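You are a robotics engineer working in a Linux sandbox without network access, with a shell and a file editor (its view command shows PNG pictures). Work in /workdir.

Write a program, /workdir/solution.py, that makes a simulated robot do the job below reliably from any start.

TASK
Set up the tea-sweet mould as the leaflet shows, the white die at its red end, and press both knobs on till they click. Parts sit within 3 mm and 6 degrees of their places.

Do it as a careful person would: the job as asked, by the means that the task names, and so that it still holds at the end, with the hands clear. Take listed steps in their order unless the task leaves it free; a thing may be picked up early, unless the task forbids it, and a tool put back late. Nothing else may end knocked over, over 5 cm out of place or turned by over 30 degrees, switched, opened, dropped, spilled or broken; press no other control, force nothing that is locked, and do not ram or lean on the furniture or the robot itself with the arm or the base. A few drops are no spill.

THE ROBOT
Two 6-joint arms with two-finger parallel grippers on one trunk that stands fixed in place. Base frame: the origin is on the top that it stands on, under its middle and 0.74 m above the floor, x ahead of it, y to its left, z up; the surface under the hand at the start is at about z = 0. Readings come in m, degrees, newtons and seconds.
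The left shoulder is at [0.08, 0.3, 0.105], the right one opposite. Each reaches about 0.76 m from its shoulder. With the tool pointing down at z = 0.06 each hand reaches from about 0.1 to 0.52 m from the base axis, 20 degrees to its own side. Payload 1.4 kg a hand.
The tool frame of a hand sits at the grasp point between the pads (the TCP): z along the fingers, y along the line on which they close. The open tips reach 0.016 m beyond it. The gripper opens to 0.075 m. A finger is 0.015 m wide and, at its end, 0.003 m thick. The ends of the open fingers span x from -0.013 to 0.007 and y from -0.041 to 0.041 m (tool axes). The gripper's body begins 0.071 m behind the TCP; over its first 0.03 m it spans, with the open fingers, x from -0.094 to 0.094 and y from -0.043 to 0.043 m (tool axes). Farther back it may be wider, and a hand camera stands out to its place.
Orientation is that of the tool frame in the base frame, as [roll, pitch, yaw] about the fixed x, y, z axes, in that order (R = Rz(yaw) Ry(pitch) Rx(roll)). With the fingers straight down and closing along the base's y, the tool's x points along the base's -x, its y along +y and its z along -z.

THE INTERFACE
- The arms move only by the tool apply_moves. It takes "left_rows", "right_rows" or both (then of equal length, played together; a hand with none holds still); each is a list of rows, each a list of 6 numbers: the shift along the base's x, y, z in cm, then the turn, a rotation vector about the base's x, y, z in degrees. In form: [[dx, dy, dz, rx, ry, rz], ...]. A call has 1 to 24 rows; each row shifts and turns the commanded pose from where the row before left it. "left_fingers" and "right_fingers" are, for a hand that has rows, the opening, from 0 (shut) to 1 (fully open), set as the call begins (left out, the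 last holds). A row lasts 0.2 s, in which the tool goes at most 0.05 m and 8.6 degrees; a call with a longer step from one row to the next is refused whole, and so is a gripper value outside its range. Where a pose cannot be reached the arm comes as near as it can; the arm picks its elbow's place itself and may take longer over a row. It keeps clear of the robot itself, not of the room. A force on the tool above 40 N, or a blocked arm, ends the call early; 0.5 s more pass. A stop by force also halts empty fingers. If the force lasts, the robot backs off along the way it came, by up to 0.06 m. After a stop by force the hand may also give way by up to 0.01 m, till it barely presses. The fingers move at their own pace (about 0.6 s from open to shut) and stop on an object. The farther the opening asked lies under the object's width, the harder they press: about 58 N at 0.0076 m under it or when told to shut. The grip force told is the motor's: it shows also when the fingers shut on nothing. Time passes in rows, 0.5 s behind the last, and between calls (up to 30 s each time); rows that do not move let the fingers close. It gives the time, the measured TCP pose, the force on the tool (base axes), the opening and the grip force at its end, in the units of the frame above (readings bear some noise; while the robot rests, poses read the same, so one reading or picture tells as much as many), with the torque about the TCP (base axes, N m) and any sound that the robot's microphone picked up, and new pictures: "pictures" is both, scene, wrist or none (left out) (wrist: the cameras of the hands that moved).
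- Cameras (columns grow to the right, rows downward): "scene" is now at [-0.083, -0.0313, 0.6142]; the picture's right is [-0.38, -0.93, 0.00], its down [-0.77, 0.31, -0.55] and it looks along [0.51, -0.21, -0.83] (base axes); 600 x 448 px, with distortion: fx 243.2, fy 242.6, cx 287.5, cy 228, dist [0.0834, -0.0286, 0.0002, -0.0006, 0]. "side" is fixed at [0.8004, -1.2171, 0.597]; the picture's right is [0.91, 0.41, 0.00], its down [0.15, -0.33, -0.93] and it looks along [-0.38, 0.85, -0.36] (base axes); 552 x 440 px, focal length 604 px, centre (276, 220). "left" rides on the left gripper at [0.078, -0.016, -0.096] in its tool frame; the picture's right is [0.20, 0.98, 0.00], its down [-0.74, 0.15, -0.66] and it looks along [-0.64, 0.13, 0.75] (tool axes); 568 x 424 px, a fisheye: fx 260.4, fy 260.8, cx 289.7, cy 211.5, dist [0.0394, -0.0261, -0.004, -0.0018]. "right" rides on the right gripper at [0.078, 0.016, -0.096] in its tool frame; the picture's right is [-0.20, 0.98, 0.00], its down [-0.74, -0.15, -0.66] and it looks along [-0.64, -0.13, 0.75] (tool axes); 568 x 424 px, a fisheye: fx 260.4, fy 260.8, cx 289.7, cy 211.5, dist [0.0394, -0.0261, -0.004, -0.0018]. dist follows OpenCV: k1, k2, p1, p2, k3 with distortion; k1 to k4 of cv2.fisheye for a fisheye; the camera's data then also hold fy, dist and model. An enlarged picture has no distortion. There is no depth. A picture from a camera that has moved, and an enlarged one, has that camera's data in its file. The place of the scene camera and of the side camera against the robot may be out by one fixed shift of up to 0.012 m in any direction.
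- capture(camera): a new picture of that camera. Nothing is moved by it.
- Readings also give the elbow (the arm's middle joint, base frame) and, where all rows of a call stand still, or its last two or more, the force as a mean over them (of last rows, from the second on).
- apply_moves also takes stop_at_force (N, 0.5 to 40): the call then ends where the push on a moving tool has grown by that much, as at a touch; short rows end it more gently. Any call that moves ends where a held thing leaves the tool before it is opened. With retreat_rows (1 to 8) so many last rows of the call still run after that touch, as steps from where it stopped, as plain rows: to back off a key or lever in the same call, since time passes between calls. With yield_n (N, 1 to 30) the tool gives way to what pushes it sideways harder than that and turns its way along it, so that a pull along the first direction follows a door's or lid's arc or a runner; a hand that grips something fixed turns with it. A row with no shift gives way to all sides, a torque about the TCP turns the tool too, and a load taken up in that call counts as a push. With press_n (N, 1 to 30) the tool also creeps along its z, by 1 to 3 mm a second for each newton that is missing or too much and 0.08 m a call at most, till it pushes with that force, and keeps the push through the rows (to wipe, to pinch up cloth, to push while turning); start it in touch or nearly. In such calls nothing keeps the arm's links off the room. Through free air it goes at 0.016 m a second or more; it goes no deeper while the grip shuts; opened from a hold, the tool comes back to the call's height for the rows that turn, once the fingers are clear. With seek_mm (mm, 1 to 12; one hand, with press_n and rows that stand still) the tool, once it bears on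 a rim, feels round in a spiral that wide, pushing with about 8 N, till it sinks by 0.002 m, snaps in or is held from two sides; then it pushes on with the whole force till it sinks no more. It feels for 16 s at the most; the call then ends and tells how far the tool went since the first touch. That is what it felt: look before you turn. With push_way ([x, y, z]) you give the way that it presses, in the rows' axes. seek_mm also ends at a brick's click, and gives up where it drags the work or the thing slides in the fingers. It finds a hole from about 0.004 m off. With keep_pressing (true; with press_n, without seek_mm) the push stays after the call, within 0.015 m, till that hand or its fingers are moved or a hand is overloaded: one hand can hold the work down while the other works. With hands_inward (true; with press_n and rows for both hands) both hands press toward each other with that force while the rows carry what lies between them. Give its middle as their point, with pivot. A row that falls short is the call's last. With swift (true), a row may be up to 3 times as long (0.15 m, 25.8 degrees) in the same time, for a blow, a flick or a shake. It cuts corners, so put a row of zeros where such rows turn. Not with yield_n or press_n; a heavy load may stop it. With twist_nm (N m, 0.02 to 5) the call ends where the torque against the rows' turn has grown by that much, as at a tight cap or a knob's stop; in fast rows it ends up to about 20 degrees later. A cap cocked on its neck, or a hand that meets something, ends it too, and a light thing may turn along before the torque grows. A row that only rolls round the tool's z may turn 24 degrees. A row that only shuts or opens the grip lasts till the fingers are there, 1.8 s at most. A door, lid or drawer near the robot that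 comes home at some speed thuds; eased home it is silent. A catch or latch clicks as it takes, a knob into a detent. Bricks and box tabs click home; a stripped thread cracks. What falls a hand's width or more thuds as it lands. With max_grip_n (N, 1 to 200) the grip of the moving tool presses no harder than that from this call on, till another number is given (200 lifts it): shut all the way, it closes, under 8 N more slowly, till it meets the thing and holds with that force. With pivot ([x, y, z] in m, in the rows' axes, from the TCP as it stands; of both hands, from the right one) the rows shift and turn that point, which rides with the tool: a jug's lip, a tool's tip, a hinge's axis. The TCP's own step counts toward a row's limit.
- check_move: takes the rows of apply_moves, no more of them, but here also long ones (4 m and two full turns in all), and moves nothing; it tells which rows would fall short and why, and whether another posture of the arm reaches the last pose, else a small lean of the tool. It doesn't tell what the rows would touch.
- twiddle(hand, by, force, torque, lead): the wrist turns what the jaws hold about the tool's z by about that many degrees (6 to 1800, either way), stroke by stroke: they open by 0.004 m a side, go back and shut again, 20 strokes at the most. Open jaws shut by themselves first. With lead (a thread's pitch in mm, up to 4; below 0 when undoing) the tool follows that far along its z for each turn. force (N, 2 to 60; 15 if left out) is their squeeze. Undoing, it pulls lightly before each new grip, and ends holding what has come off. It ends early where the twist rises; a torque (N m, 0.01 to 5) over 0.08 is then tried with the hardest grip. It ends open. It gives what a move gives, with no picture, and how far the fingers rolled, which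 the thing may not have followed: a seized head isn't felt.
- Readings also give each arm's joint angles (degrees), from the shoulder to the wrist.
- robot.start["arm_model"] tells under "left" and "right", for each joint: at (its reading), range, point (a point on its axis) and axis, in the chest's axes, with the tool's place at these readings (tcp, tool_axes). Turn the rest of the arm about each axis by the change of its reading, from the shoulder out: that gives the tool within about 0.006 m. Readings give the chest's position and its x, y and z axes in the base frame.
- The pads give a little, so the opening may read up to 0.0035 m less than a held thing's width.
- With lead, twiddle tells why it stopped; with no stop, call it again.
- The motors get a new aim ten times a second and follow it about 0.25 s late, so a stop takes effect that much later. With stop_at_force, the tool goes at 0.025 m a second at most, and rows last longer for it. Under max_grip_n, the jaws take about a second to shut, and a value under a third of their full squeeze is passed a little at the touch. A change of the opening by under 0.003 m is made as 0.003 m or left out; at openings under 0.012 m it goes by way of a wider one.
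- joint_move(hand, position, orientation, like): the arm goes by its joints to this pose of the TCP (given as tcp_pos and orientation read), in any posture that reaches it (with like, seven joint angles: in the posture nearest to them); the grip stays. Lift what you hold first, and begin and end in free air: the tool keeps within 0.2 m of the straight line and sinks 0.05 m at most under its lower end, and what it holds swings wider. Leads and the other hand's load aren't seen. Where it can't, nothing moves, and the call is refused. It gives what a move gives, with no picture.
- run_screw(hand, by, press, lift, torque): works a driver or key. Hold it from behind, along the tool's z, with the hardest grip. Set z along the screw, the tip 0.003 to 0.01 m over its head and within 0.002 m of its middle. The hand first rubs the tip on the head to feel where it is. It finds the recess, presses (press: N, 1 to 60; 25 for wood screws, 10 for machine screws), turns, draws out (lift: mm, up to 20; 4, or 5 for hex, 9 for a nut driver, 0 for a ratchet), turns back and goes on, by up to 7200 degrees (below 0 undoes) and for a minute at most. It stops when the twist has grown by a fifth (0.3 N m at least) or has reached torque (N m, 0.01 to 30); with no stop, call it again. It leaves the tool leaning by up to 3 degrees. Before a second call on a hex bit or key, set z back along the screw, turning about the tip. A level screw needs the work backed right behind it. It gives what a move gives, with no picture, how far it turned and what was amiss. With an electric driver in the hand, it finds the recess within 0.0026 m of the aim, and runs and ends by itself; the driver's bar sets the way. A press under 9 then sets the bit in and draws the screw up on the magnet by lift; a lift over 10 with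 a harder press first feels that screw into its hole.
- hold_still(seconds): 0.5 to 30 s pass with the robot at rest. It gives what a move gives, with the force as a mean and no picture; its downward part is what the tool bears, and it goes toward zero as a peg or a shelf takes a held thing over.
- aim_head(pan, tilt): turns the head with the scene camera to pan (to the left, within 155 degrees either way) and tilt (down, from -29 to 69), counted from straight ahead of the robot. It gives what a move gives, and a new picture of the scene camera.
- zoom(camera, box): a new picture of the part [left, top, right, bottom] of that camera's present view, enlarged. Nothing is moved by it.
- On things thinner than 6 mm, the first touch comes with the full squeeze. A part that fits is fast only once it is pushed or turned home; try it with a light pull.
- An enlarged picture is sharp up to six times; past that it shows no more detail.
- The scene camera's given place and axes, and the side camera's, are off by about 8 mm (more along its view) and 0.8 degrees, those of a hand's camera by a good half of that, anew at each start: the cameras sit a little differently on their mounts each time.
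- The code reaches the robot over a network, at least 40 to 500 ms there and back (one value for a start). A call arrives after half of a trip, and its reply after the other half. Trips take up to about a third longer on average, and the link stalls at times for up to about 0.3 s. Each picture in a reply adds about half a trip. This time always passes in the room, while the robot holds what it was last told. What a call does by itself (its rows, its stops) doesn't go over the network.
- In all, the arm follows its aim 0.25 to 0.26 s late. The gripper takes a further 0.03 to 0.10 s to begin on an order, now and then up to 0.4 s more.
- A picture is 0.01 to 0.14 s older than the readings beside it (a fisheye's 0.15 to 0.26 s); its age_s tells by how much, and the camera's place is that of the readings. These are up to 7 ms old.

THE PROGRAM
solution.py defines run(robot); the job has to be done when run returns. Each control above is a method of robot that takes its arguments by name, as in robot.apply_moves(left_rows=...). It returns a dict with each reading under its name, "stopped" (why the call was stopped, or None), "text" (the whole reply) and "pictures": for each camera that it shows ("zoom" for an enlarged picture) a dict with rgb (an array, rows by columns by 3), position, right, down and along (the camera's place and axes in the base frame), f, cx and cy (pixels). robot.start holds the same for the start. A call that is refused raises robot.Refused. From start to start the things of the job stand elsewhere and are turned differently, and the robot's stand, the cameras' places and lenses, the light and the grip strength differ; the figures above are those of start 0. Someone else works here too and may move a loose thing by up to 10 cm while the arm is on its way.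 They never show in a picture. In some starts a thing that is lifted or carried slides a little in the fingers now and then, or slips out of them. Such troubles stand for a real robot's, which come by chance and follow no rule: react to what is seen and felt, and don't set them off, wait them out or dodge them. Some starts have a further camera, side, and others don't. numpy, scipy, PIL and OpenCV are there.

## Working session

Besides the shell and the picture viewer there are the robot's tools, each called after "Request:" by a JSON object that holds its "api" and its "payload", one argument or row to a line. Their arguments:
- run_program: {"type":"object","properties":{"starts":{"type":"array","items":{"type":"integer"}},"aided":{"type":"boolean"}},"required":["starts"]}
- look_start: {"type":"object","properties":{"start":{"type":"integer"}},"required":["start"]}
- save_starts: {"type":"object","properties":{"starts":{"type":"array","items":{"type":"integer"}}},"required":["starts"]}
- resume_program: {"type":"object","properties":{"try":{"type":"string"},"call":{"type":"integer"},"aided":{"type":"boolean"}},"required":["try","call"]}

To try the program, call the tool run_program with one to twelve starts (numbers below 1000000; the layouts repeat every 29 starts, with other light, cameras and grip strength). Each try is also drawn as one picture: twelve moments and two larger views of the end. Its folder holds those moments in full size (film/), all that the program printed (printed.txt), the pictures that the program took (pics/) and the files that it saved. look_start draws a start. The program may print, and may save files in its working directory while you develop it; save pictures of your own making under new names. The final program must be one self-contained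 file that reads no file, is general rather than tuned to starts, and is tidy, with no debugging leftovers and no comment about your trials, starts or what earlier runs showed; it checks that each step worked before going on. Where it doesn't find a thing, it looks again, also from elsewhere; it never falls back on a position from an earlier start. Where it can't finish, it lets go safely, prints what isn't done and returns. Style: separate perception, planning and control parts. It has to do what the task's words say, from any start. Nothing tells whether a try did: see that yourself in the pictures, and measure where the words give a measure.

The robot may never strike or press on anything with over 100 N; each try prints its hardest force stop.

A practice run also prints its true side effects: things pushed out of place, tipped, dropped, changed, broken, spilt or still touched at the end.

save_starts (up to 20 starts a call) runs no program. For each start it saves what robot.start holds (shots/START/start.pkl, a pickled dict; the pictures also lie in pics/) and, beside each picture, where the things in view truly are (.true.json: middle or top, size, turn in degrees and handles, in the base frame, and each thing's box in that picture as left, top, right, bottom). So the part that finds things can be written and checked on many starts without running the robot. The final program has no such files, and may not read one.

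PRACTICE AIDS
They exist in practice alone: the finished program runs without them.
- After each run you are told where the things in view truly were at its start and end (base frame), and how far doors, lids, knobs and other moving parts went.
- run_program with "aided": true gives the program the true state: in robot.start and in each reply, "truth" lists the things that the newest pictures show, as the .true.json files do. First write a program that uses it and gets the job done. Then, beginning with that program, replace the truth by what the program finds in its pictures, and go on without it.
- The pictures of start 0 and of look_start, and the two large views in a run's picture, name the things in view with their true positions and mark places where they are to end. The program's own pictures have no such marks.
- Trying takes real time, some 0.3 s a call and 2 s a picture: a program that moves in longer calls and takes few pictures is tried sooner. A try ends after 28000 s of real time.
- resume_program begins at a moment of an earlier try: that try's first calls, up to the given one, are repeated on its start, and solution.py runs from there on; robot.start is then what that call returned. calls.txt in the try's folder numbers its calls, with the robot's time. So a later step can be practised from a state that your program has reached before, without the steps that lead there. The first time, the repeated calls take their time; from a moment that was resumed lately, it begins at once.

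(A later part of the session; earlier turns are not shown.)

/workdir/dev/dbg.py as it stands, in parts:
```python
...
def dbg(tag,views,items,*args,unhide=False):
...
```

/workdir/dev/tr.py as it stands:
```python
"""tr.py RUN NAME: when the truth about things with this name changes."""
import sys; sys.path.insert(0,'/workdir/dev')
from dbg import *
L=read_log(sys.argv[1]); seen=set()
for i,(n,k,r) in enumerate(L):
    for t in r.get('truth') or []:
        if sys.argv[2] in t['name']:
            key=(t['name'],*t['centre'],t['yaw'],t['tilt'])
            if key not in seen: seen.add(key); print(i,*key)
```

```bash
cd /workdir && python - <<'E'
import glob,re,collections
A=collections.defaultdict(list)
for f in glob.glob('runs/020_start*/dbg.txt'):
    for l in open(f):
        m=re.match(r'\[(\d+) \d+s\] end (.*): (\S+) (\S+) (\S+)',l)
        if m and m[3]!='None': A[m[2],'lying' if m[5] in('0','-0') else 'standing'].append(float(m[3]))
for k in sorted(A): print(k,sorted(A[k]))
E
sed -n '/checkpoint: 3/,/checkpoint: 2/p' runs/020_start203/dbg.txt | grep "check \|misplaced" | head -8 | cut -c1-170;  sed -n '/checkpoint: 1$/,$p' runs/020_start203/dbg.txt | grep "] end\|] plan\|] look\|MISH\|set down" | cut -c1-200; python dev/tr.py 020_start213 stick | tail -8
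```

```text
('black die', 'lying') [0.25, 3.25, 3.53, 4.17, 4.22, 5.84]
('black die', 'standing') [4.17, 4.35, 4.45, 4.53, 7.39, 7.46, 11.76, 12.4]
('blue die', 'lying') [1.91, 2.07, 4.24, 4.26, 4.32, 4.47, 4.5, 4.77, 5.41]
('blue die', 'standing') [2.75, 2.8, 3.05, 3.2, 3.94, 4.26, 5.32, 5.61, 10.17, 15.83]
('green die', 'lying') [1.91, 2.13, 2.15, 2.23, 2.36, 2.64, 4.08, 4.3, 4.37, 4.81, 5.11]
('green die', 'standing') [2.31, 3.03, 3.17, 3.2, 3.21, 3.43, 3.65, 3.91, 4.37, 4.61, 4.9, 5.99, 8.57]
('knob', 'lying') [0.26, 0.32, 0.35, 0.36, 0.36, 0.37, 0.38, 0.38, 0.44, 0.47, 0.55, 4.93, 5.21]
('knob', 'standing') [0.27, 0.33, 0.4, 0.41, 0.41, 0.41, 0.41, 0.41, 0.44, 0.44, 0.45, 0.48, 0.48, 0.49, 0.54, 0.66, 0.78, 1.06, 1.13, 1.24, 1.62, 3.18, 4.15]
('pink die', 'lying') [0.21, 0.28, 3.19, 3.73, 4.93, 5.11, 5.18, 5.24, 5.41, 5.7, 5.95]
('pink die', 'standing') [0.16, 0.24, 0.25, 4.96, 4.98, 5.92, 6.0, 6.79, 6.99, 7.02, 7.06, 7.22, 7.27, 7.63, 8.09]
('white die', 'lying') [1.81, 1.87, 2.38, 3.2, 3.84, 4.03, 5.07, 5.64, 5.65]
('white die', 'standing') [2.51, 2.54, 2.7, 2.85, 2.88, 2.88, 2.97, 3.0, 3.04, 3.1, 3.15, 3.16, 3.2, 9.08]
('yellow die', 'lying') [1.87, 2.05, 2.07, 2.2, 2.5, 3.03, 3.53, 4.11, 4.24, 4.47, 5.38]
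('yellow die', 'standing') [2.4, 2.5, 2.59, 2.61, 2.69, 2.87, 2.93, 3.0, 3.05, 3.24, 3.51, 6.3]
[724 1528s] check board: (480, 492) (121, 125) [ 0.84 -0.43  0.06  0.44  0.36  0.  ] [0.61]
[728 1535s] misplaced?: (36, 36) (36, 36) [ 0.79  0.14 -0.44  0.31  0.49 -0.46]
[728 1535s] check stick: (36, 36) (238, 249) [ 0.39 -0.04 -0.28  0.12  0.1  -0.2 ] [0.15]
[742 1548s] misplaced?: (35, 35) (35, 35) [ 0.6   0.14 -0.44  0.27  0.31 -0.44]
[742 1548s] check stick: (35, 35) (248, 257) [ 0.29  0.11 -0.3   0.07  0.04 -0.38] [0.15]
[756 1561s] misplaced?: (35, 35) (35, 35) [ 0.82  0.15 -0.49  0.24  0.41 -0.46]
[756 1561s] check stick: (35, 35) (246, 254) [ 0.43  0.14 -0.31  0.11  0.05 -0.39] [0.14]
[770 1574s] misplaced?: (37, 37) (37, 37) [ 0.72  0.17 -0.6   0.65  0.39 -0.48]
[1077 2061s] plan knob: right 1.59 [-13.4   18.33 104.44  41.68  82.72 -24.97] tilt 75.0 0.0 [-9.66  0.   -2.59] 0 [ 0.39 -0.24  0.01]
[1081 2067s] end knob: 1.62 True 1
[1081 2067s] look knob: 0.7 [ 419.86 -378.96   13.06] [ 2.35  1.82 -6.88] 1.0
[1081 2067s] plan knob: right 1.79 [-11.93  23.23  99.16  46.64  84.85 -25.77] tilt 10.0 0.0 [-1.74  0.    9.47] False None
[1087 2081s] end knob: 1.13 True 1
[1087 2081s] look knob: 0.67 [ 416.55 -379.82   19.99] [-3.31 -0.86  6.93] 1.0
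[1087 2081s] plan knob: right 1.05 [-12.16  22.14  99.06  47.86  84.82 -26.  ] tilt 10.0 0.0 [-1.74  0.    9.47] False None
[1092 2092s] end knob: 1.24 True 1
[1092 2092s] look knob: 0.67 [ 416.6  -380.94   19.99] [ 0.04 -1.12 -0.  ] 1.0
[1134 2220s] MISHAP: Mishap('the knob at the plain end does not go into its place')
[1139 2237s] set down: [ 401.88 -290.09   15.07] [-0.5, -0.4, 4.6]
[1151 2248s] plan knob: right 1.59 [  1.36  17.74 106.41  43.89  89.58   2.16] tilt 10.0 0.0 [-1.74  0.    9.47] False None
[1155 2257s] end knob: 0.54 True 1
[1155 2257s] look knob: 0.79 [ 404.14 -289.26   19.88] [2.27 0.82 4.81] 1.0
[1155 2257s] plan knob: right 1.01 [  1.48  17.85 105.09  45.09  89.6    2.28] tilt 10.0 0.0 [-1.74  0.    9.47] False None
[1159 2268s] end knob: 0.66 True 1
[1159 2268s] look knob: 0.75 [ 404.48 -290.07   19.13] [ 0.33 -0.81 -0.76] 1.0
[1210 2419s] MISHAP: Mishap('the knob at the plain end does not go into its place')
[1215 2437s] set down: [ 392.54 -221.19   16.45] [0.3, 0.9, 6.1]
[1227 2449s] plan knob: right 1.58 [ 13.32  17.61 106.23  44.18  88.96  -0.82] tilt 10.0 0.0 [-1.74  0.    9.47] False None
[1231 2458s] end knob: 1.06 True 1
[1231 2458s] look knob: 0.76 [ 390.97 -222.31   19.98] [-1.58 -1.12  3.53] 1.0
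[1231 2458s] plan knob: right 1.01 [ 13.2   16.99 106.21  44.83  88.94  -0.94] tilt 10.0 0.0 [-1.74  0.    9.47] False None
[1236 2470s] end knob: 0.55 False 0
[1236 2470s] look knob: 0.76 [ 396.09 -221.82   12.91] [ 5.12  0.5  -7.07] -0.0
[1236 2470s] plan knob: right 0.57 [ 13.03  14.12 111.8   37.05  89.33   0.98] tilt -75.0 0.0 [9.66 0.   2.59] 0 [0.14 0.01 0.01]
[1240 2478s] end knob: 0.32 True 0
[1240 2478s] look knob: 0.88 [ 393.05 -223.38   12.69] [-3.04 -1.56 -0.22] 0.0
[1247 2502s] set down: [135.95  10.8   13.5 ] [0.4, 0.1, 3.7]
[1250 2508s] plan knob: right 0.67 [ 76.77 -12.86 149.64  -3.23  88.68   0.42] tilt -46.0 0.0 [ 7.19  0.   11.5 ] 1 [ 0.1  -0.55  0.01]
[1254 2514s] end knob: 0.36 True 0
[1254 2514s] look knob: 0.72 [137.71  11.48  13.57] [1.76 0.68 0.06] -0.0
[1254 2514s] plan knob: right 0.07 [ 76.47 -12.59 149.43  -3.29  88.63   0.37] tilt -46.0 0.0 [ 7.19  0.   11.5 ] 1 [ 0.1  -0.55  0.01]
[1258 2522s] end knob: 0.38 True 0
[1258 2522s] look knob: 0.65 [137.99  12.78  13.76] [0.28 1.3  0.2 ] 0.0
[1266 2552s] set down: [  99.56 -553.16    9.98] [-0.6, 0.6, 1.2]
[1269 2558s] plan knob: right 1.59 [-82.22   1.29 126.93  39.74  88.46  -6.36] tilt 10.0 0.0 [-1.74  0.    9.47] False None
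[1274 2567s] end knob: 0.4 True 1
[1274 2567s] look knob: 0.87 [ 102.46 -558.18   12.69] [ 2.9  -5.02  2.71] 1.0
[1274 2567s] plan knob: right 1.01 [-81.76   2.17 125.34  40.43  88.54  -5.91] tilt 10.0 0.0 [-1.74  0.    9.47] False None
[1279 2578s] end knob: 0.41 True 1
[1279 2578s] look knob: 0.87 [ 102.93 -557.65   13.  ] [0.48 0.53 0.31] 1.0
107 rest stick 0.508 -0.448 0.011 153.0 0
129 rest stick 0.51 -0.449 0.011 153.0 0
130 rest stick 0.298 -0.278 0.103 -129.0 2
131 rest stick 0.264 -0.269 0.055 -95.0 1
134 rest stick 0.264 -0.269 0.063 -94.0 0
137 rest stick 0.265 -0.269 0.045 -94.0 0
140 rest stick 0.263 -0.269 0.033 -94.0 1
143 rest stick 0.263 -0.269 0.033 -94.0 0
```

```bash
cd /workdir && sed -n '/checkpoint: 5/,$p' runs/020_start208/dbg.txt | grep -v "settle\|mast\|leaflet\|mould again\|survey\|around" | cut -c1-190 | head -32; echo; sed -n '/checkpoint: 3/,$p' runs/020_start213/dbg.txt | grep "] end\|] plan\|] look\|MISH\|set down\|check\|slide" | cut -c1-190 | head -50
```

```text
[496 1090s] checkpoint: 5
[496 1090s] plan blue die: left 2.0 [  8.65  12.3  110.29  35.35  91.34   8.22] tilt 20.0 0.0 [-3.42  0.   15.58] False None
[501 1103s] end blue die: 2.75 True 1
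[501 1103s] look blue die: 0.86 [409.5  242.5   26.55] [-2.75  0.54  0.59] 1.0
[501 1103s] plan blue die: left 1.42 [  8.62  11.69 110.9   35.35  91.33   8.2 ] tilt 20.0 0.0 [-3.42  0.   15.58] False None
[506 1115s] end blue die: 2.8 True 1
[506 1115s] look blue die: 0.87 [410.22 243.65  26.76] [0.72 1.15 0.21] 1.0
[509 1125s] grip: 26.6 56.0 [0.23 0.31 2.58]
[513 1134s] MISHAP: Mishap('practice drop')
[524 1142s] finds blue die: [(0.78, 404.0, 244.0, 21.0, 0), (0.45, 4.0, -5.0, 26.0, 1), (0.42, -33.0, -39.0, 19.0, 1)]
[524 1142s] plan blue die: left 1.57 [  8.13  15.58 108.19  39.14  90.42   7.64] tilt 75.0 0.0 [-9.66  0.   -2.59] 0 [ 0.17 -0.05  0.01]
[528 1152s] end blue die: 4.32 False 0
[528 1152s] look blue die: 0.93 [404.52 246.56  21.74] [0.67 2.49 0.82] 0.0
[528 1152s] plan blue die: left 1.64 [ 10.46  -6.61 142.5   -1.82  95.53   7.72] tilt -46.0 0.0 [ 7.19  0.   13.54] 1 [0.31 0.36 0.02]
[531 1156s] end blue die: None True 0
[531 1156s] look blue die: 0.93 [404.9  246.82  21.85] [0.38 0.26 0.11] -0.01
[531 1156s] plan blue die: left 0.31 [ 10.24  -6.57 142.45  -1.86  95.12   7.28] tilt -46.0 0.0 [ 7.19  0.   13.54] 1 [0.31 0.36 0.02]
[535 1168s] track blue die: 0.49 [(0.36, 38), (0.15, 77)]
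[535 1168s] lost blue die:
[535 1168s] MISHAP: Mishap('the blue die is not where it was')
[545 1175s] finds blue die: [(0.66, 404.0, 244.0, 21.0, 0), (0.44, 3.0, -5.0, 26.0, 1), (0.31, 11.0, -40.0, 21.0, 0)]
[545 1175s] plan blue die: left 2.25 [  8.16  15.57 108.2   39.14  90.43   7.69] tilt 75.0 0.0 [-9.66  0.   -2.59] 0 [ 0.15 -0.06  0.01]
[548 1184s] end blue die: 4.47 False 0
[548 1184s] look blue die: 0.94 [404.24 245.83  21.77] [0.44 1.9  0.85] 0.0
[548 1184s] plan blue die: left 1.63 [ 10.59  -6.66 142.53  -1.81  95.52   7.71] tilt -46.0 0.0 [ 7.19  0.   13.54] 1 [0.31 0.33 0.02]
[551 1188s] end blue die: None True 0
[551 1188s] look blue die: 0.94 [404.93 246.63  21.98] [0.69 0.8  0.21] -0.01
[551 1188s] plan blue die: left 0.31 [ 10.3   -6.57 142.42  -1.82  95.18   7.35] tilt -46.0 0.0 [ 7.19  0.   13.54] 1 [0.31 0.33 0.02]
[555 1200s] track blue die: 0.47 [(0.37, 39), (0.15, 75)]
[555 1200s] lost blue die:
[555 1200s] MISHAP: Mishap('the blue die is not where it was')
[565 1207s] finds blue die: [(0.55, 404.0, 244.0, 21.0, 0), (0.38, 3.0, -5.0, 26.0, 1), (0.34, 14.0, -40.0, 21.0, 0)]

[658 1412s] checkpoint: 3
[658 1412s] plan board: right 0.94 [ 29.41  24.2   97.54  51.25  81.68 -54.83] tilt 10.0 0.0 [-1.74  0.   11.97] False None
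[662 1417s] look board: 0.84 [ 386.33 -130.03    9.19] [-0.84  2.79 -0.7 ] 1.0
[662 1417s] plan board: right 0.36 [ 29.84  24.35  97.47  51.06  81.73 -54.23] tilt 10.0 0.0 [-1.74  0.   11.97] False None
[666 1424s] look board: 0.69 [ 386.96 -130.77    9.56] [ 0.63 -0.74  0.38] 1.0
[687 1472s] check board: (503, 511) (123, 130) [-1.42 -0.64  0.84  0.72  0.11  0.17] [0.55]
[691 1479s] check stick: (59, 60) (365, 399) [ 0.39 -0.14 -0.14  0.09 -0.28 -0.23] [0.24]
[691 1479s] slide: -0.16
[697 1494s] check stick: (46, 48) (326, 359) [ 0.27 -0.17 -0.41 -0.07 -0.16 -0.33] [0.19]
[697 1494s] slide: -0.55
[697 1494s] checkpoint: 2
[697 1494s] plan knob: right 3.12 [-40.39 -12.76 143.2   58.22  84.42  38.16] tilt -12.0 0.0 [2.08 0.   9.29] False None
[703 1508s] end knob: 0.48 True 1
[703 1508s] look knob: 0.9 [ 168.1  -337.88   12.78] [-2.45 -0.45 -0.14] 1.0
[703 1508s] plan knob: right 2.71 [-41.04 -13.11 143.49  58.35  84.54  37.52] tilt -12.0 0.0 [2.08 0.   9.29] False None
[707 1515s] end knob: 0.41 True 1
[707 1515s] look knob: 0.81 [ 168.19 -338.75   12.71] [ 0.09 -0.87 -0.06] 1.0
[714 1533s] MISHAP: Mishap('practice drop')
[728 1550s] end knob: 0.38 True 0
[728 1550s] look knob: 0.86 [ 168.55 -322.99   12.86] [-1.67 -3.88 -0.05] 0.0
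[728 1550s] MISHAP: Mishap('no hand can take the knob')
[743 1572s] end knob: 0.36 True 0
[743 1572s] look knob: 0.86 [ 168.97 -322.39   12.84] [-1.3  -3.24 -0.08] 0.0
[743 1572s] MISHAP: Mishap('no hand can take the knob')
[754 1583s] plan knob: right 1.72 [-43.12   6.22 119.23  42.7   91.51   5.85] tilt 10.0 0.0 [-1.74  0.    9.47] False None
[758 1590s] end knob: 0.44 True 1
[758 1590s] look knob: 0.88 [ 267.97 -495.03   19.6 ] [ 2.88  0.6  -0.03] 1.0
[758 1590s] plan knob: right 1.13 [-42.65   6.58 118.84  42.74  91.59   6.31] tilt 10.0 0.0 [-1.74  0.    9.47] False None
[762 1597s] end knob: 0.45 True 1
[762 1597s] look knob: 0.93 [ 267.92 -495.25   19.79] [-0.05 -0.22  0.19] 1.0
[769 1615s] MISHAP: Mishap('practice drop')
[779 1620s] plan knob: right 1.73 [-37.77   0.74 125.05  42.55  89.77  -3.65] tilt 10.0 0.0 [-1.74  0.    9.47] False None
[783 1627s] end knob: 3.18 True 1
[783 1627s] look knob: 0.8 [ 260.24 -460.53   20.5 ] [-0.26  0.83  0.56] 1.0
[783 1627s] plan knob: right 2.69 [-42.73 -30.87 157.47   8.24  81.97  -5.37] tilt -44.0 0.0 [ 6.95  0.   -7.19] 0 [ 0.15 -0.53  0.01]
[786 1632s] end knob: 4.15 False -1
[786 1632s] look knob: 0.93 [ 258.02 -459.98   20.78] [-2.22  0.56  0.27] -1.0
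[786 1632s] plan knob: right 1.23 [-43.11 -31.58 157.68   8.8   81.7   -5.66] tilt -44.0 0.0 [ 6.95  0.   -7.19] 0 [ 0.15 -0.53  0.01]
[790 1641s] end knob: None False -1
[790 1641s] look knob: 0.89 [ 258.2  -460.21   21.59] [ 0.18 -0.23  0.82] -1.0
[796 1664s] set down: [ 151.   -530.85   11.82] [-1.2, 0.3, 3.1]
[799 1670s] plan knob: right 0.89 [-88.61 -17.73 148.88  24.5   52.04 -52.83] tilt -46.0 0.0 [ 7.19  0.   11.5 ] 1 [ 0.18 -0.12  0.01]
[803 1677s] end knob: 0.47 True 0
[803 1677s] look knob: 0.91 [ 160.35 -537.55   13.69] [ 9.35 -6.69  1.87] -0.0
[803 1677s] plan knob: right 0.26 [-85.69 -17.16 148.42  21.55  53.62 -48.28] tilt -46.0 0.0 [ 7.19  0.   11.5 ] 1 [ 0.12 -0.49  0.01]
[807 1686s] end knob: 0.44 True 0
[807 1686s] look knob: 0.86 [ 163.17 -538.27   14.36] [ 2.82 -0.72  0.68] -0.01
[814 1710s] set down: [ 120.81 -489.45   14.95] [-1.4, 0.1, 7.2]
[817 1716s] plan knob: right 1.85 [-73.65 -12.42 137.54  44.33  96.66  34.93] tilt 10.0 0.0 [-1.74  0.    9.47] False None
[822 1726s] end knob: 0.48 True 1
```

```bash
cd /workdir && cp -r src src_v6 && cat dev/drop.txt; : > dev/drop.txt; ls dev; ls dev/resume.txt 2>/dev/null; wc -l src/*.py
```

```text
topple stick white yellow green pink blue black knob
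D.pkl
V0.pkl
V1.pkl
__pycache__
cal.pkl
calls.py
dbg.py
drop.txt
e30.py
e31.py
e40.py
e41.py
e42.py
e43.py
e44.py
ed.py
env.py
exp_self.py
heads.pkl
k1.py
k2.py
keep011.pkl
looks.py
m0.py
rec.py
rp.py
selfB.pkl
st.py
sumr.py
t1.py
t2.py
t3.py
t4.py
t5.py
t6.py
t7.py
t8.py
t9.py
tr.py
u1.py
u2.py
u3.py
u4.py
u5.py
u6.py
u7.py
u8.py
u9.py
w1.py
w10.py
w11.py
w12.py
w13.py
w2.py
w3.py
w4.py
w5.py
w6.py
w7.py
w8.py
w9.py
x1.py
x2.py
x3.py
x4.py
x5.py
y1.py
y2.py
y3.py
y4.py
z1.py
z10.py
z11.py
z12.py
z2.py
z3.py
z4.py
z5.py
z6.py
z7.py
z8.py
z9.py
   110 src/a_geometry.py
    95 src/b_kinematics.py
   380 src/c_shapes.py
   275 src/d_vision.py
   449 src/e_eyes.py
   371 src/f_planner.py
   131 src/g_arm.py
   377 src/h_job.py
  2188 total
```

```bash
cd /workdir && cat src/h_job.py
```

```text
class Job:
    """Does the leaflet's steps one by one, and checks each before it goes on."""

    HOVER = 0.065
    TRIES = 8
    PRESSES = (18, 26, 33)      # N
    PECKS = np.array([(0, 0), (-2.5, 0), (2.5, 0), (0, 2.5), (0, -2.5), (0, 0), (-5, 0), (5, 0), (-3, 3), (-3, -3)]) * MM
    HEAD_AIMS = ((-15, 58), (-30, 52), (0, 52))

    def __init__(self, robot):
        self.robot = robot
        self.steps = leaflet_steps()
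        self.world = World(self.steps)
        self.arms = [Arm(robot, "right"), Arm(robot, "left")]
        self.eyes = Eyes(robot, self.world)
        self.planner = Planner(self.world, self.arms)
        self.active = None      # the arm that is out over the table

    # ----- getting about -----

    def travel(self, arm, q):
        if self.active not in (None, arm):
            self.park()
        self.active = arm
        arm.bias *= 0.7
        arm.follow(self.planner.route(arm, q))

    def park(self):
        if self.active:
            self.travel(self.active, self.planner.parking(self.active))
            self.active = None

    # ----- getting to know the table -----

    def prepare(self):
        if self.world.mould is None:
            for arm in self.arms:
                arm.swing(self.planner.parking(arm))
        self.park()
        for pan, tilt in self.HEAD_AIMS:
            self.robot.aim_head(pan=pan, tilt=tilt)
            if self.eyes.find_fixtures():
                break
        else:
            raise Mishap("the mould and its leaflet are not in sight")
        right, left = self.arms
        self.calibrate(right, (0.012, 0.012, DEG))
        self.park()
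        self.eyes.register_scene()
        self.eyes.survey()
        self.calibrate(left, (0.0005, 0.0005, 0.1 * DEG))

    def calibrate(self, arm, mould_spread):
        guess, moulds, fingers = self.world.mould, [], []
        for q in self.planner.viewpoints(arm):
            self.travel(arm, q)
            self.eyes.sight_mould(arm, moulds, fingers)
            if moulds:
                self.world.move_mould(calibrate(arm.model, moulds, fingers, guess, mould_spread))
            if len(moulds) == 6:
                break
        dbg("calibrated", [], [], len(moulds), len(fingers), np.degrees(arm.model.offsets), untwist(arm.model.mount_error) * S6, self.world.mould[:2, 3] * 1000, yaw_of(self.world.mould) / DEG) #DBG
        if len(moulds) < 3:
            raise Mishap(f"the {arm.hand} hand's camera does not find the mould")

    def find(self, step):
        """A loose part for this step. If none is known, the hands' cameras search the table."""
        def known():
            return [part for part in self.world.loose(step.kind) if part.T is not None]

        if not known():
            for arm, q in self.planner.lookouts(self.eyes.hiding_places()):
                self.travel(arm, q)
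                self.eyes.look_around(arm)
                if known():
                    break
            else:
                raise Mishap(f"no {step.kind.name} is to be found")
        return min(known(), key=lambda part: gap(part.T, self.world.mould @ step.seat))

    # ----- taking a part -----

    def look_at(self, arm, part):
        if not self.eyes.look_at(arm, part):
            raise Mishap(f"the {part.kind.name} is not where it was")

    def plan_from_above(self, part, step):
        """Takes a closer look at a part that seems impossible to take, and plans again."""
        for arm, q in self.planner.lookouts([part.T[:3, 3] * (1, 1, 0)]):
            self.travel(arm, q)
            self.look_at(arm, part)
        plan = self.planner.transfer(part, step, self.eyes.spots)
        if plan is None:
            self.eyes.doubt(part, part.T)
            raise Mishap(f"no hand can take the {part.kind.name}")
        return plan

    def approach(self, part, step):
        """Brings an open hand just over the part. Gives the plan for it, and the hand's height over its grip."""
        plan = None
        for _ in range(7):
            last, plan = plan, self.planner.transfer(part, step, self.eyes.spots, plan)
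            if plan is None:
                plan = self.plan_from_above(part, step)
            arm, seen = plan.arm, part.T
            dbg("plan " + part.kind.name, [], [], arm.hand, round(plan.cost, 2), np.degrees(arm.model.joints(plan.pick)), "tilt", np.degrees(np.arcsin(plan.grip.hold[0, 2])), np.degrees(np.arcsin(plan.grip.hold[2, 1].clip(-1, 1))), plan.grip.hold[:3, 3] * 1000, plan.grip.rest is not None and round(plan.grip.rest[2, 2]), None if plan.spot is None else plan.spot[:3, 3]) #DBG
            if not (last and last.arm is arm and alike(last.pick, plan.pick, 20 * MM, 17 * DEG)):
                with self.planner.trying(plan.pick):
                    self.travel(arm, arm.model.nearest_joints(shifted(plan.pick, UP * self.HOVER)))
                if abs(arm.opening - wide_opening(part.kind)) > 3 * MM:
                    arm.grip(wide_opening(part.kind))
                self.look_at(arm, part)
                continue
            height = apply(seen, part.kind.solid.vertices)[:, 2].max() - apply(plan.pick, Hand.TIP)[:, 2].min() + 8 * MM
            with self.planner.trying(plan.pick):
                arm.settle(shifted(plan.pick, UP * height), 2 * MM)
            self.look_at(arm, part)
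            if alike(seen, part.T, 6 * MM, 6 * DEG):
                plan.pick = part.T @ inv(seen) @ plan.pick
                return plan, height
        raise Mishap(f"the {part.kind.name} does not stay in one place")

    @staticmethod
    def grasp(plan, kind, height):
        """Lowers the open hand from this height to its grip, and shuts it."""
        arm = plan.arm
        for stage, linger, fade in ((max(height - 22 * MM, 2 * MM), 2, 0.7), (0.0, 8, 0.3)):
            lag = arm.plumb(plan.pick, stage, 2 * MM, linger, (0.8, fade)) - stage
            if lag > (8.5 if stage else 3) * MM:
                lag = arm.plumb(plan.pick, stage - 3 * MM, 3 * MM, 8, (1.0, 0.5)) - stage
                dbg("second descent", [], [], stage * 1000, lag * 1000) #DBG
            if lag > (8.5 if stage else 5) * MM:
                raise Mishap(f"the fingers met something on their way to the {kind.name}")
        arm.grip(0)
        dbg("grip", [], [], arm.opening * 1000, arm.reply[arm.hand + "_gripper_force"], (arm.tool[:3, 3] - plan.pick[:3, 3]) * 1000) #DBG
        if not arm.grips(kind, plan.grip.askew):
            arm.grip(wide_opening(kind))
            raise Mishap(f"the fingers missed the {kind.name}")

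    def pick(self, part, step):
        """Takes the part, and gives the plan that it was taken for."""
        plan, height = self.approach(part, step)
        arm, part.T = plan.arm, None
        with self.planner.trying(plan.pick):
            self.grasp(plan, part.kind, height)
        arm.load = Load(part, plan.grip.carried @ pose(p=(inv(plan.pick) @ arm.tool)[:3, 3] * (1, 0, 1)))
        if part.kind is BOARD:      # it may lie under the ends of the sticks
            dbg("way out", [], [], self.planner.way_out(arm) * 1000) #DBG
            arm.straight(shifted(arm.tool, self.planner.way_out(arm)), 6 * MM)
            arm.plumb(arm.tool, 0.045, 5 * MM, 0, (0.7, 0.7))
        dbg_drop(self, plan, part) #DBG
        return plan

    # ----- setting a part down -----

    def carry(self, arm, goal, entry, offset):
        """Brings the held part to this offset from `goal`, and gives the turn of it that the hand is set for."""
        kind, hold = arm.load.part.kind, arm.load.hold
        T = self.planner.placing(arm, kind, hold, goal, entry, lenient=True)[1]
        if T is None:
            raise Mishap(f"the hand has no room to set the {kind.name} down")
        self.travel(arm, arm.model.nearest_joints(shifted(T, offset)))
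        if not arm.grips(kind):
            raise Mishap(f"the {kind.name} has slipped out")
        return inv(goal) @ T @ inv(hold)

    @staticmethod
    def let_go(arm, kind):
        arm.load = None
        arm.relax()
        arm.grip(max(loose_opening(kind), arm.opening + 6 * MM))
        if abs(arm.tool[2, 1]) > 0.7:       # the lower finger lies under the part
            arm.straight(shifted(arm.tool, unit(arm.tool[:3, 2] * (1, 1, 0)) * -0.035), 4 * MM)
        arm.plumb(arm.tool, 0.05, 4 * MM, 0, (0.7, 0.7))

    def set_down(self, arm, spot):
        part = arm.load.part
        T = spot @ self.carry(arm, spot, 0.0, UP * 0.025) @ arm.load.hold
        arm.settle(shifted(T, UP * 10 * MM), 3 * MM, 1)
        arm.plumb(T, -4 * MM, shake=(0.7, 0.3))
        part.T = part.kind.at_rest(arm.held)
        dbg("set down", [], [], part.T[:3, 3] * 1000, arm.reply[arm.hand + "_contact_force"]) #DBG
        self.let_go(arm, part.kind)

    # ----- putting a part into the mould -----

    def present(self, arm, step):
        """Carries the held part to the mould and measures both. Gives the mould's pose and the part's seat in it."""
        for _ in range(3):
            mould, hold = self.world.mould, arm.load.hold
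            offset = UP * (step.entry + 20 * MM)
            if step.kind is BOARD:      # held straight over the mould, the board would hide it
                offset = offset + UP * 10 * MM - mould[:3, 1] * 0.085
            seat = step.seat @ self.carry(arm, mould @ step.seat, step.entry, offset)
            base = self.eyes.inspect(arm, mould, spreads(6, 1.5))
            if not base.good(60, 0.6):
                raise Mishap("the mould is not where it was")
            self.world.move_mould(base.T)
            if alike(hold, arm.load.hold, 5 * MM, 4 * DEG) and alike(mould, base.T, 12 * MM, 4 * DEG):
                return base.T, seat
        raise Mishap(f"the {step.kind.name} does not stay put in the fingers")

    def line_up(self, arm, step, mould, seat):
        """Brings the held part to rest just over its seat. Gives the mould's pose as measured from there."""
        solid = step.kind.solid
        foot, height = solid.vertices[solid.vertices[:, 2] < -solid.half[-1] + MM], step.entry + 4 * MM + 0.025 * solid.half[0]
        tolerance = 2 * MM + 0.003 * solid.half[0]
        for _ in range(3):
            arm.settle(shifted(mould @ seat @ arm.load.hold, UP * height), tolerance)
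            mould = self.eyes.inspect(arm, mould, spreads(1, 0.25)).T
            miss = np.linalg.norm((apply(inv(mould @ seat) @ arm.held, foot) - foot)[:, :2], axis=1).max()
            dbg("aim", [], [], miss * 1000, untwist(inv(mould @ seat) @ arm.held) * S6) #DBG
            if miss < tolerance:
                break
        return mould

    @staticmethod
    def push_in(arm, step, goal):
        """Lowers the held part into its seat; `goal` is the tool's pose there. Tells whether it got home."""
        for stage, enough in ((step.entry - 9 * MM, max(step.entry - 3.5 * MM, 3 * MM)), (-3 * MM, 3 * MM)):
            height = arm.plumb(goal, stage, 1.3 * MM, 6, (0.7, 0.8))
            dbg("lowered", [], [], stage * 1000, untwist(inv(goal @ inv(arm.load.hold)) @ arm.held) * S6, arm.reply[arm.hand + "_contact_force"]) #DBG
            if height > enough:     # caught on a rim: the aim follows where the rim's slope has led the part
                goal = shifted(goal, (arm.tool - goal)[:3, 3] * (1, 1, 0))
                height = arm.plumb(goal, stage - 4 * MM, 3 * MM, 10, (1.0, 0.9))
                dbg("followed", [], [], height * 1000, arm.reply[arm.hand + "_contact_force"]) #DBG
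            if height > enough:
                return False
        return True

    @staticmethod
    def centre(arm, goal, along):
        """Slides the held stick along its groove, until the tool is at `goal`."""
        aim = goal
        for _ in range(3):
            miss = (arm.tool - goal)[:3, 3] @ along
            dbg("centre", [], [], miss * 1000) #DBG
            if abs(miss) < 0.9 * MM:
                break
            aim = shifted(aim, -0.8 * miss * along)
            arm.plumb(aim, -MM, 3 * MM, 9, (0.8, 0.3))

    def click(self, arm, point):
        """Presses on this point of the knob ever harder until it is heard to snap on."""
        for force in self.PRESSES:
            if not arm.snapped:
                arm.press(point, force)

    def thumb(self, arm, goal):
        """Presses with the shut fingertips on the top of a knob that stands on its peg at `goal`."""
        tip = apply(arm.tool, (0, 0, Hand.TIP[:, 2].max()))
        top = apply(goal, UP * (KNOB.depth(goal) + 4 * MM))
        T = shifted(arm.tool, top - tip + UP * (tip[2] - apply(arm.tool, Hand.TIP)[:, 2].min()))
        arm.grip(0)
        arm.settle(shifted(T, UP * 8 * MM), 1.5 * MM)
        arm.plumb(T, -4 * MM, shake=(0.7, 0.3))
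        self.click(arm, top)
        arm.plumb(arm.tool, 0.05, 4 * MM, 0, (0.7, 0.7))
        arm.grip(loose_opening(KNOB))

    def insert(self, arm, step):
        part, arm.snapped = arm.load.part, False
        mould, seat = self.present(arm, step)
        for count, offset in enumerate(self.PECKS):
            if count % 5 == 0:
                mould = self.line_up(arm, step, mould, seat)
            goal = mould @ seat @ arm.load.hold
            if self.push_in(arm, step, shifted(goal, (mould @ seat)[:3, :2] @ offset)) or arm.snapped:
                break
            arm.plumb(goal, step.entry + 7 * MM, 3 * MM, 2)
        else:
            raise Mishap(f"the {step.title} does not go into its place")
        if step.kind is STICK:
            self.centre(arm, goal, mould[:3, 1])
        if step.kind is KNOB:
            self.click(arm, arm.held[:3, 3])
        self.let_go(arm, step.kind)
        if step.kind is KNOB and not arm.snapped:
            self.thumb(arm, mould @ seat)
        self.confirm(arm, step, part, seat, mould)

    def confirm(self, arm, step, part, seat, mould):
        """Looks whether the part that was let go sits in its place."""
        found = seat if arm.snapped else self.eyes.check(arm, step.kind, seat, mould)
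        if found is None:
            raise Mishap(f"the {step.title} is not in its place")
        slid, _, proud = (inv(seat) @ found)[:3, 3] * (step.kind is STICK, 0, step.kind is KNOB)
        if abs(slid) > 2.2 * MM or proud > 0.5 * MM or not alike(seat, found, 4 * MM, 5 * DEG):
            part.T = step.kind.at_rest(self.world.mould @ found)
            raise Mishap(f"the {step.title} does not sit well in its place")
        part.seat = seat @ flat_pose(slid, 0)
        self.world.move_mould(self.world.mould)

    def recentre(self, part):
        """Looks whether a stick under the board has been pushed along its groove, and slides it back by its free end."""
        middle = pose(part.seat[:3, :3], part.seat[:3, 3] * (1, 0, 1))
        for _ in range(4):
            plan = cheapest(self.planner.picking(part, end_grips(), None))
            if plan is None:
                raise Mishap("no hand reaches the end of the stick")
            arm, hold = plan.arm, inv(part.T) @ plan.pick
            with self.planner.trying(plan.pick):
                self.travel(arm, arm.model.nearest_joints(shifted(plan.pick, UP * 0.03)))
                arm.grip(wide_opening(STICK))
            slid = self.eyes.slide_of(arm, part, middle)
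            if abs(slid) < 2 * MM:
                return
            plan.pick = part.T @ hold
            with self.planner.trying(plan.pick):
                arm.settle(shifted(plan.pick, UP * 0.025), 2 * MM)
                try:
                    self.grasp(plan, STICK, 0.025)
                    along = part.T[:3, 0]
                    self.centre(arm, shifted(arm.tool, -slid * along), along)
                    part.seat = middle
                finally:
                    self.let_go(arm, STICK)
            self.world.move_mould(self.world.mould)
        raise Mishap("a stick does not stay in the middle of its groove")

    # ----- the whole job -----

    def do(self, step):
        for _ in range(6):
            plan = self.pick(self.find(step), step)
            if plan.spot is None:
                return self.insert(plan.arm, step)
            self.set_down(plan.arm, plan.spot)
        raise Mishap(f"no grip brings the {step.title} to its place")

    def clear_hands(self):
        """Sets down what is held, and takes the hand away from the table."""
        arm = self.active
        if arm:
            arm.relax()
            if arm.load and not arm.grips(arm.load.part.kind):
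                arm.load = None
            if arm.load:
                arm.plumb(arm.tool, 0.04, 3 * MM, 0)
                self.set_down(arm, self.planner.lay_by(arm, self.eyes.spots))
            self.park()

    def recover(self):
        if self.eyes.ready:
            self.clear_hands()
            self.eyes.survey()

    def persist(self, task):
        """Tries a task until it works, with a fresh look at the table after each mishap."""
        for attempt in range(self.TRIES):
            try:
                if attempt:
                    self.recover()
                task()
                return True
            except Exception as mishap:
                print("Trouble:", mishap)
                dbg_trace(mishap) #DBG
        return False

    def run(self):
        left = list(self.steps)
        if dbg_resume(self, left) or self.persist(self.prepare): #DBG
        if self.persist(self.prepare): #FINAL
            while left and self.persist(lambda: self.do(left[0])):
                if left.pop(0).kind is BOARD:
                    for stick in self.world.seated(STICK):
                        self.persist(lambda: self.recentre(stick))
                dbg_checkpoint(self, left) #DBG
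        self.persist(self.clear_hands)
        dbg_final(self.robot) #DBG
        print("Not done: " + ", ".join(step.title for step in left) if left else "The mould is set up.")


def run(robot):
    robot = dbg_wrap(robot) #DBG
    Job(robot).run()
```

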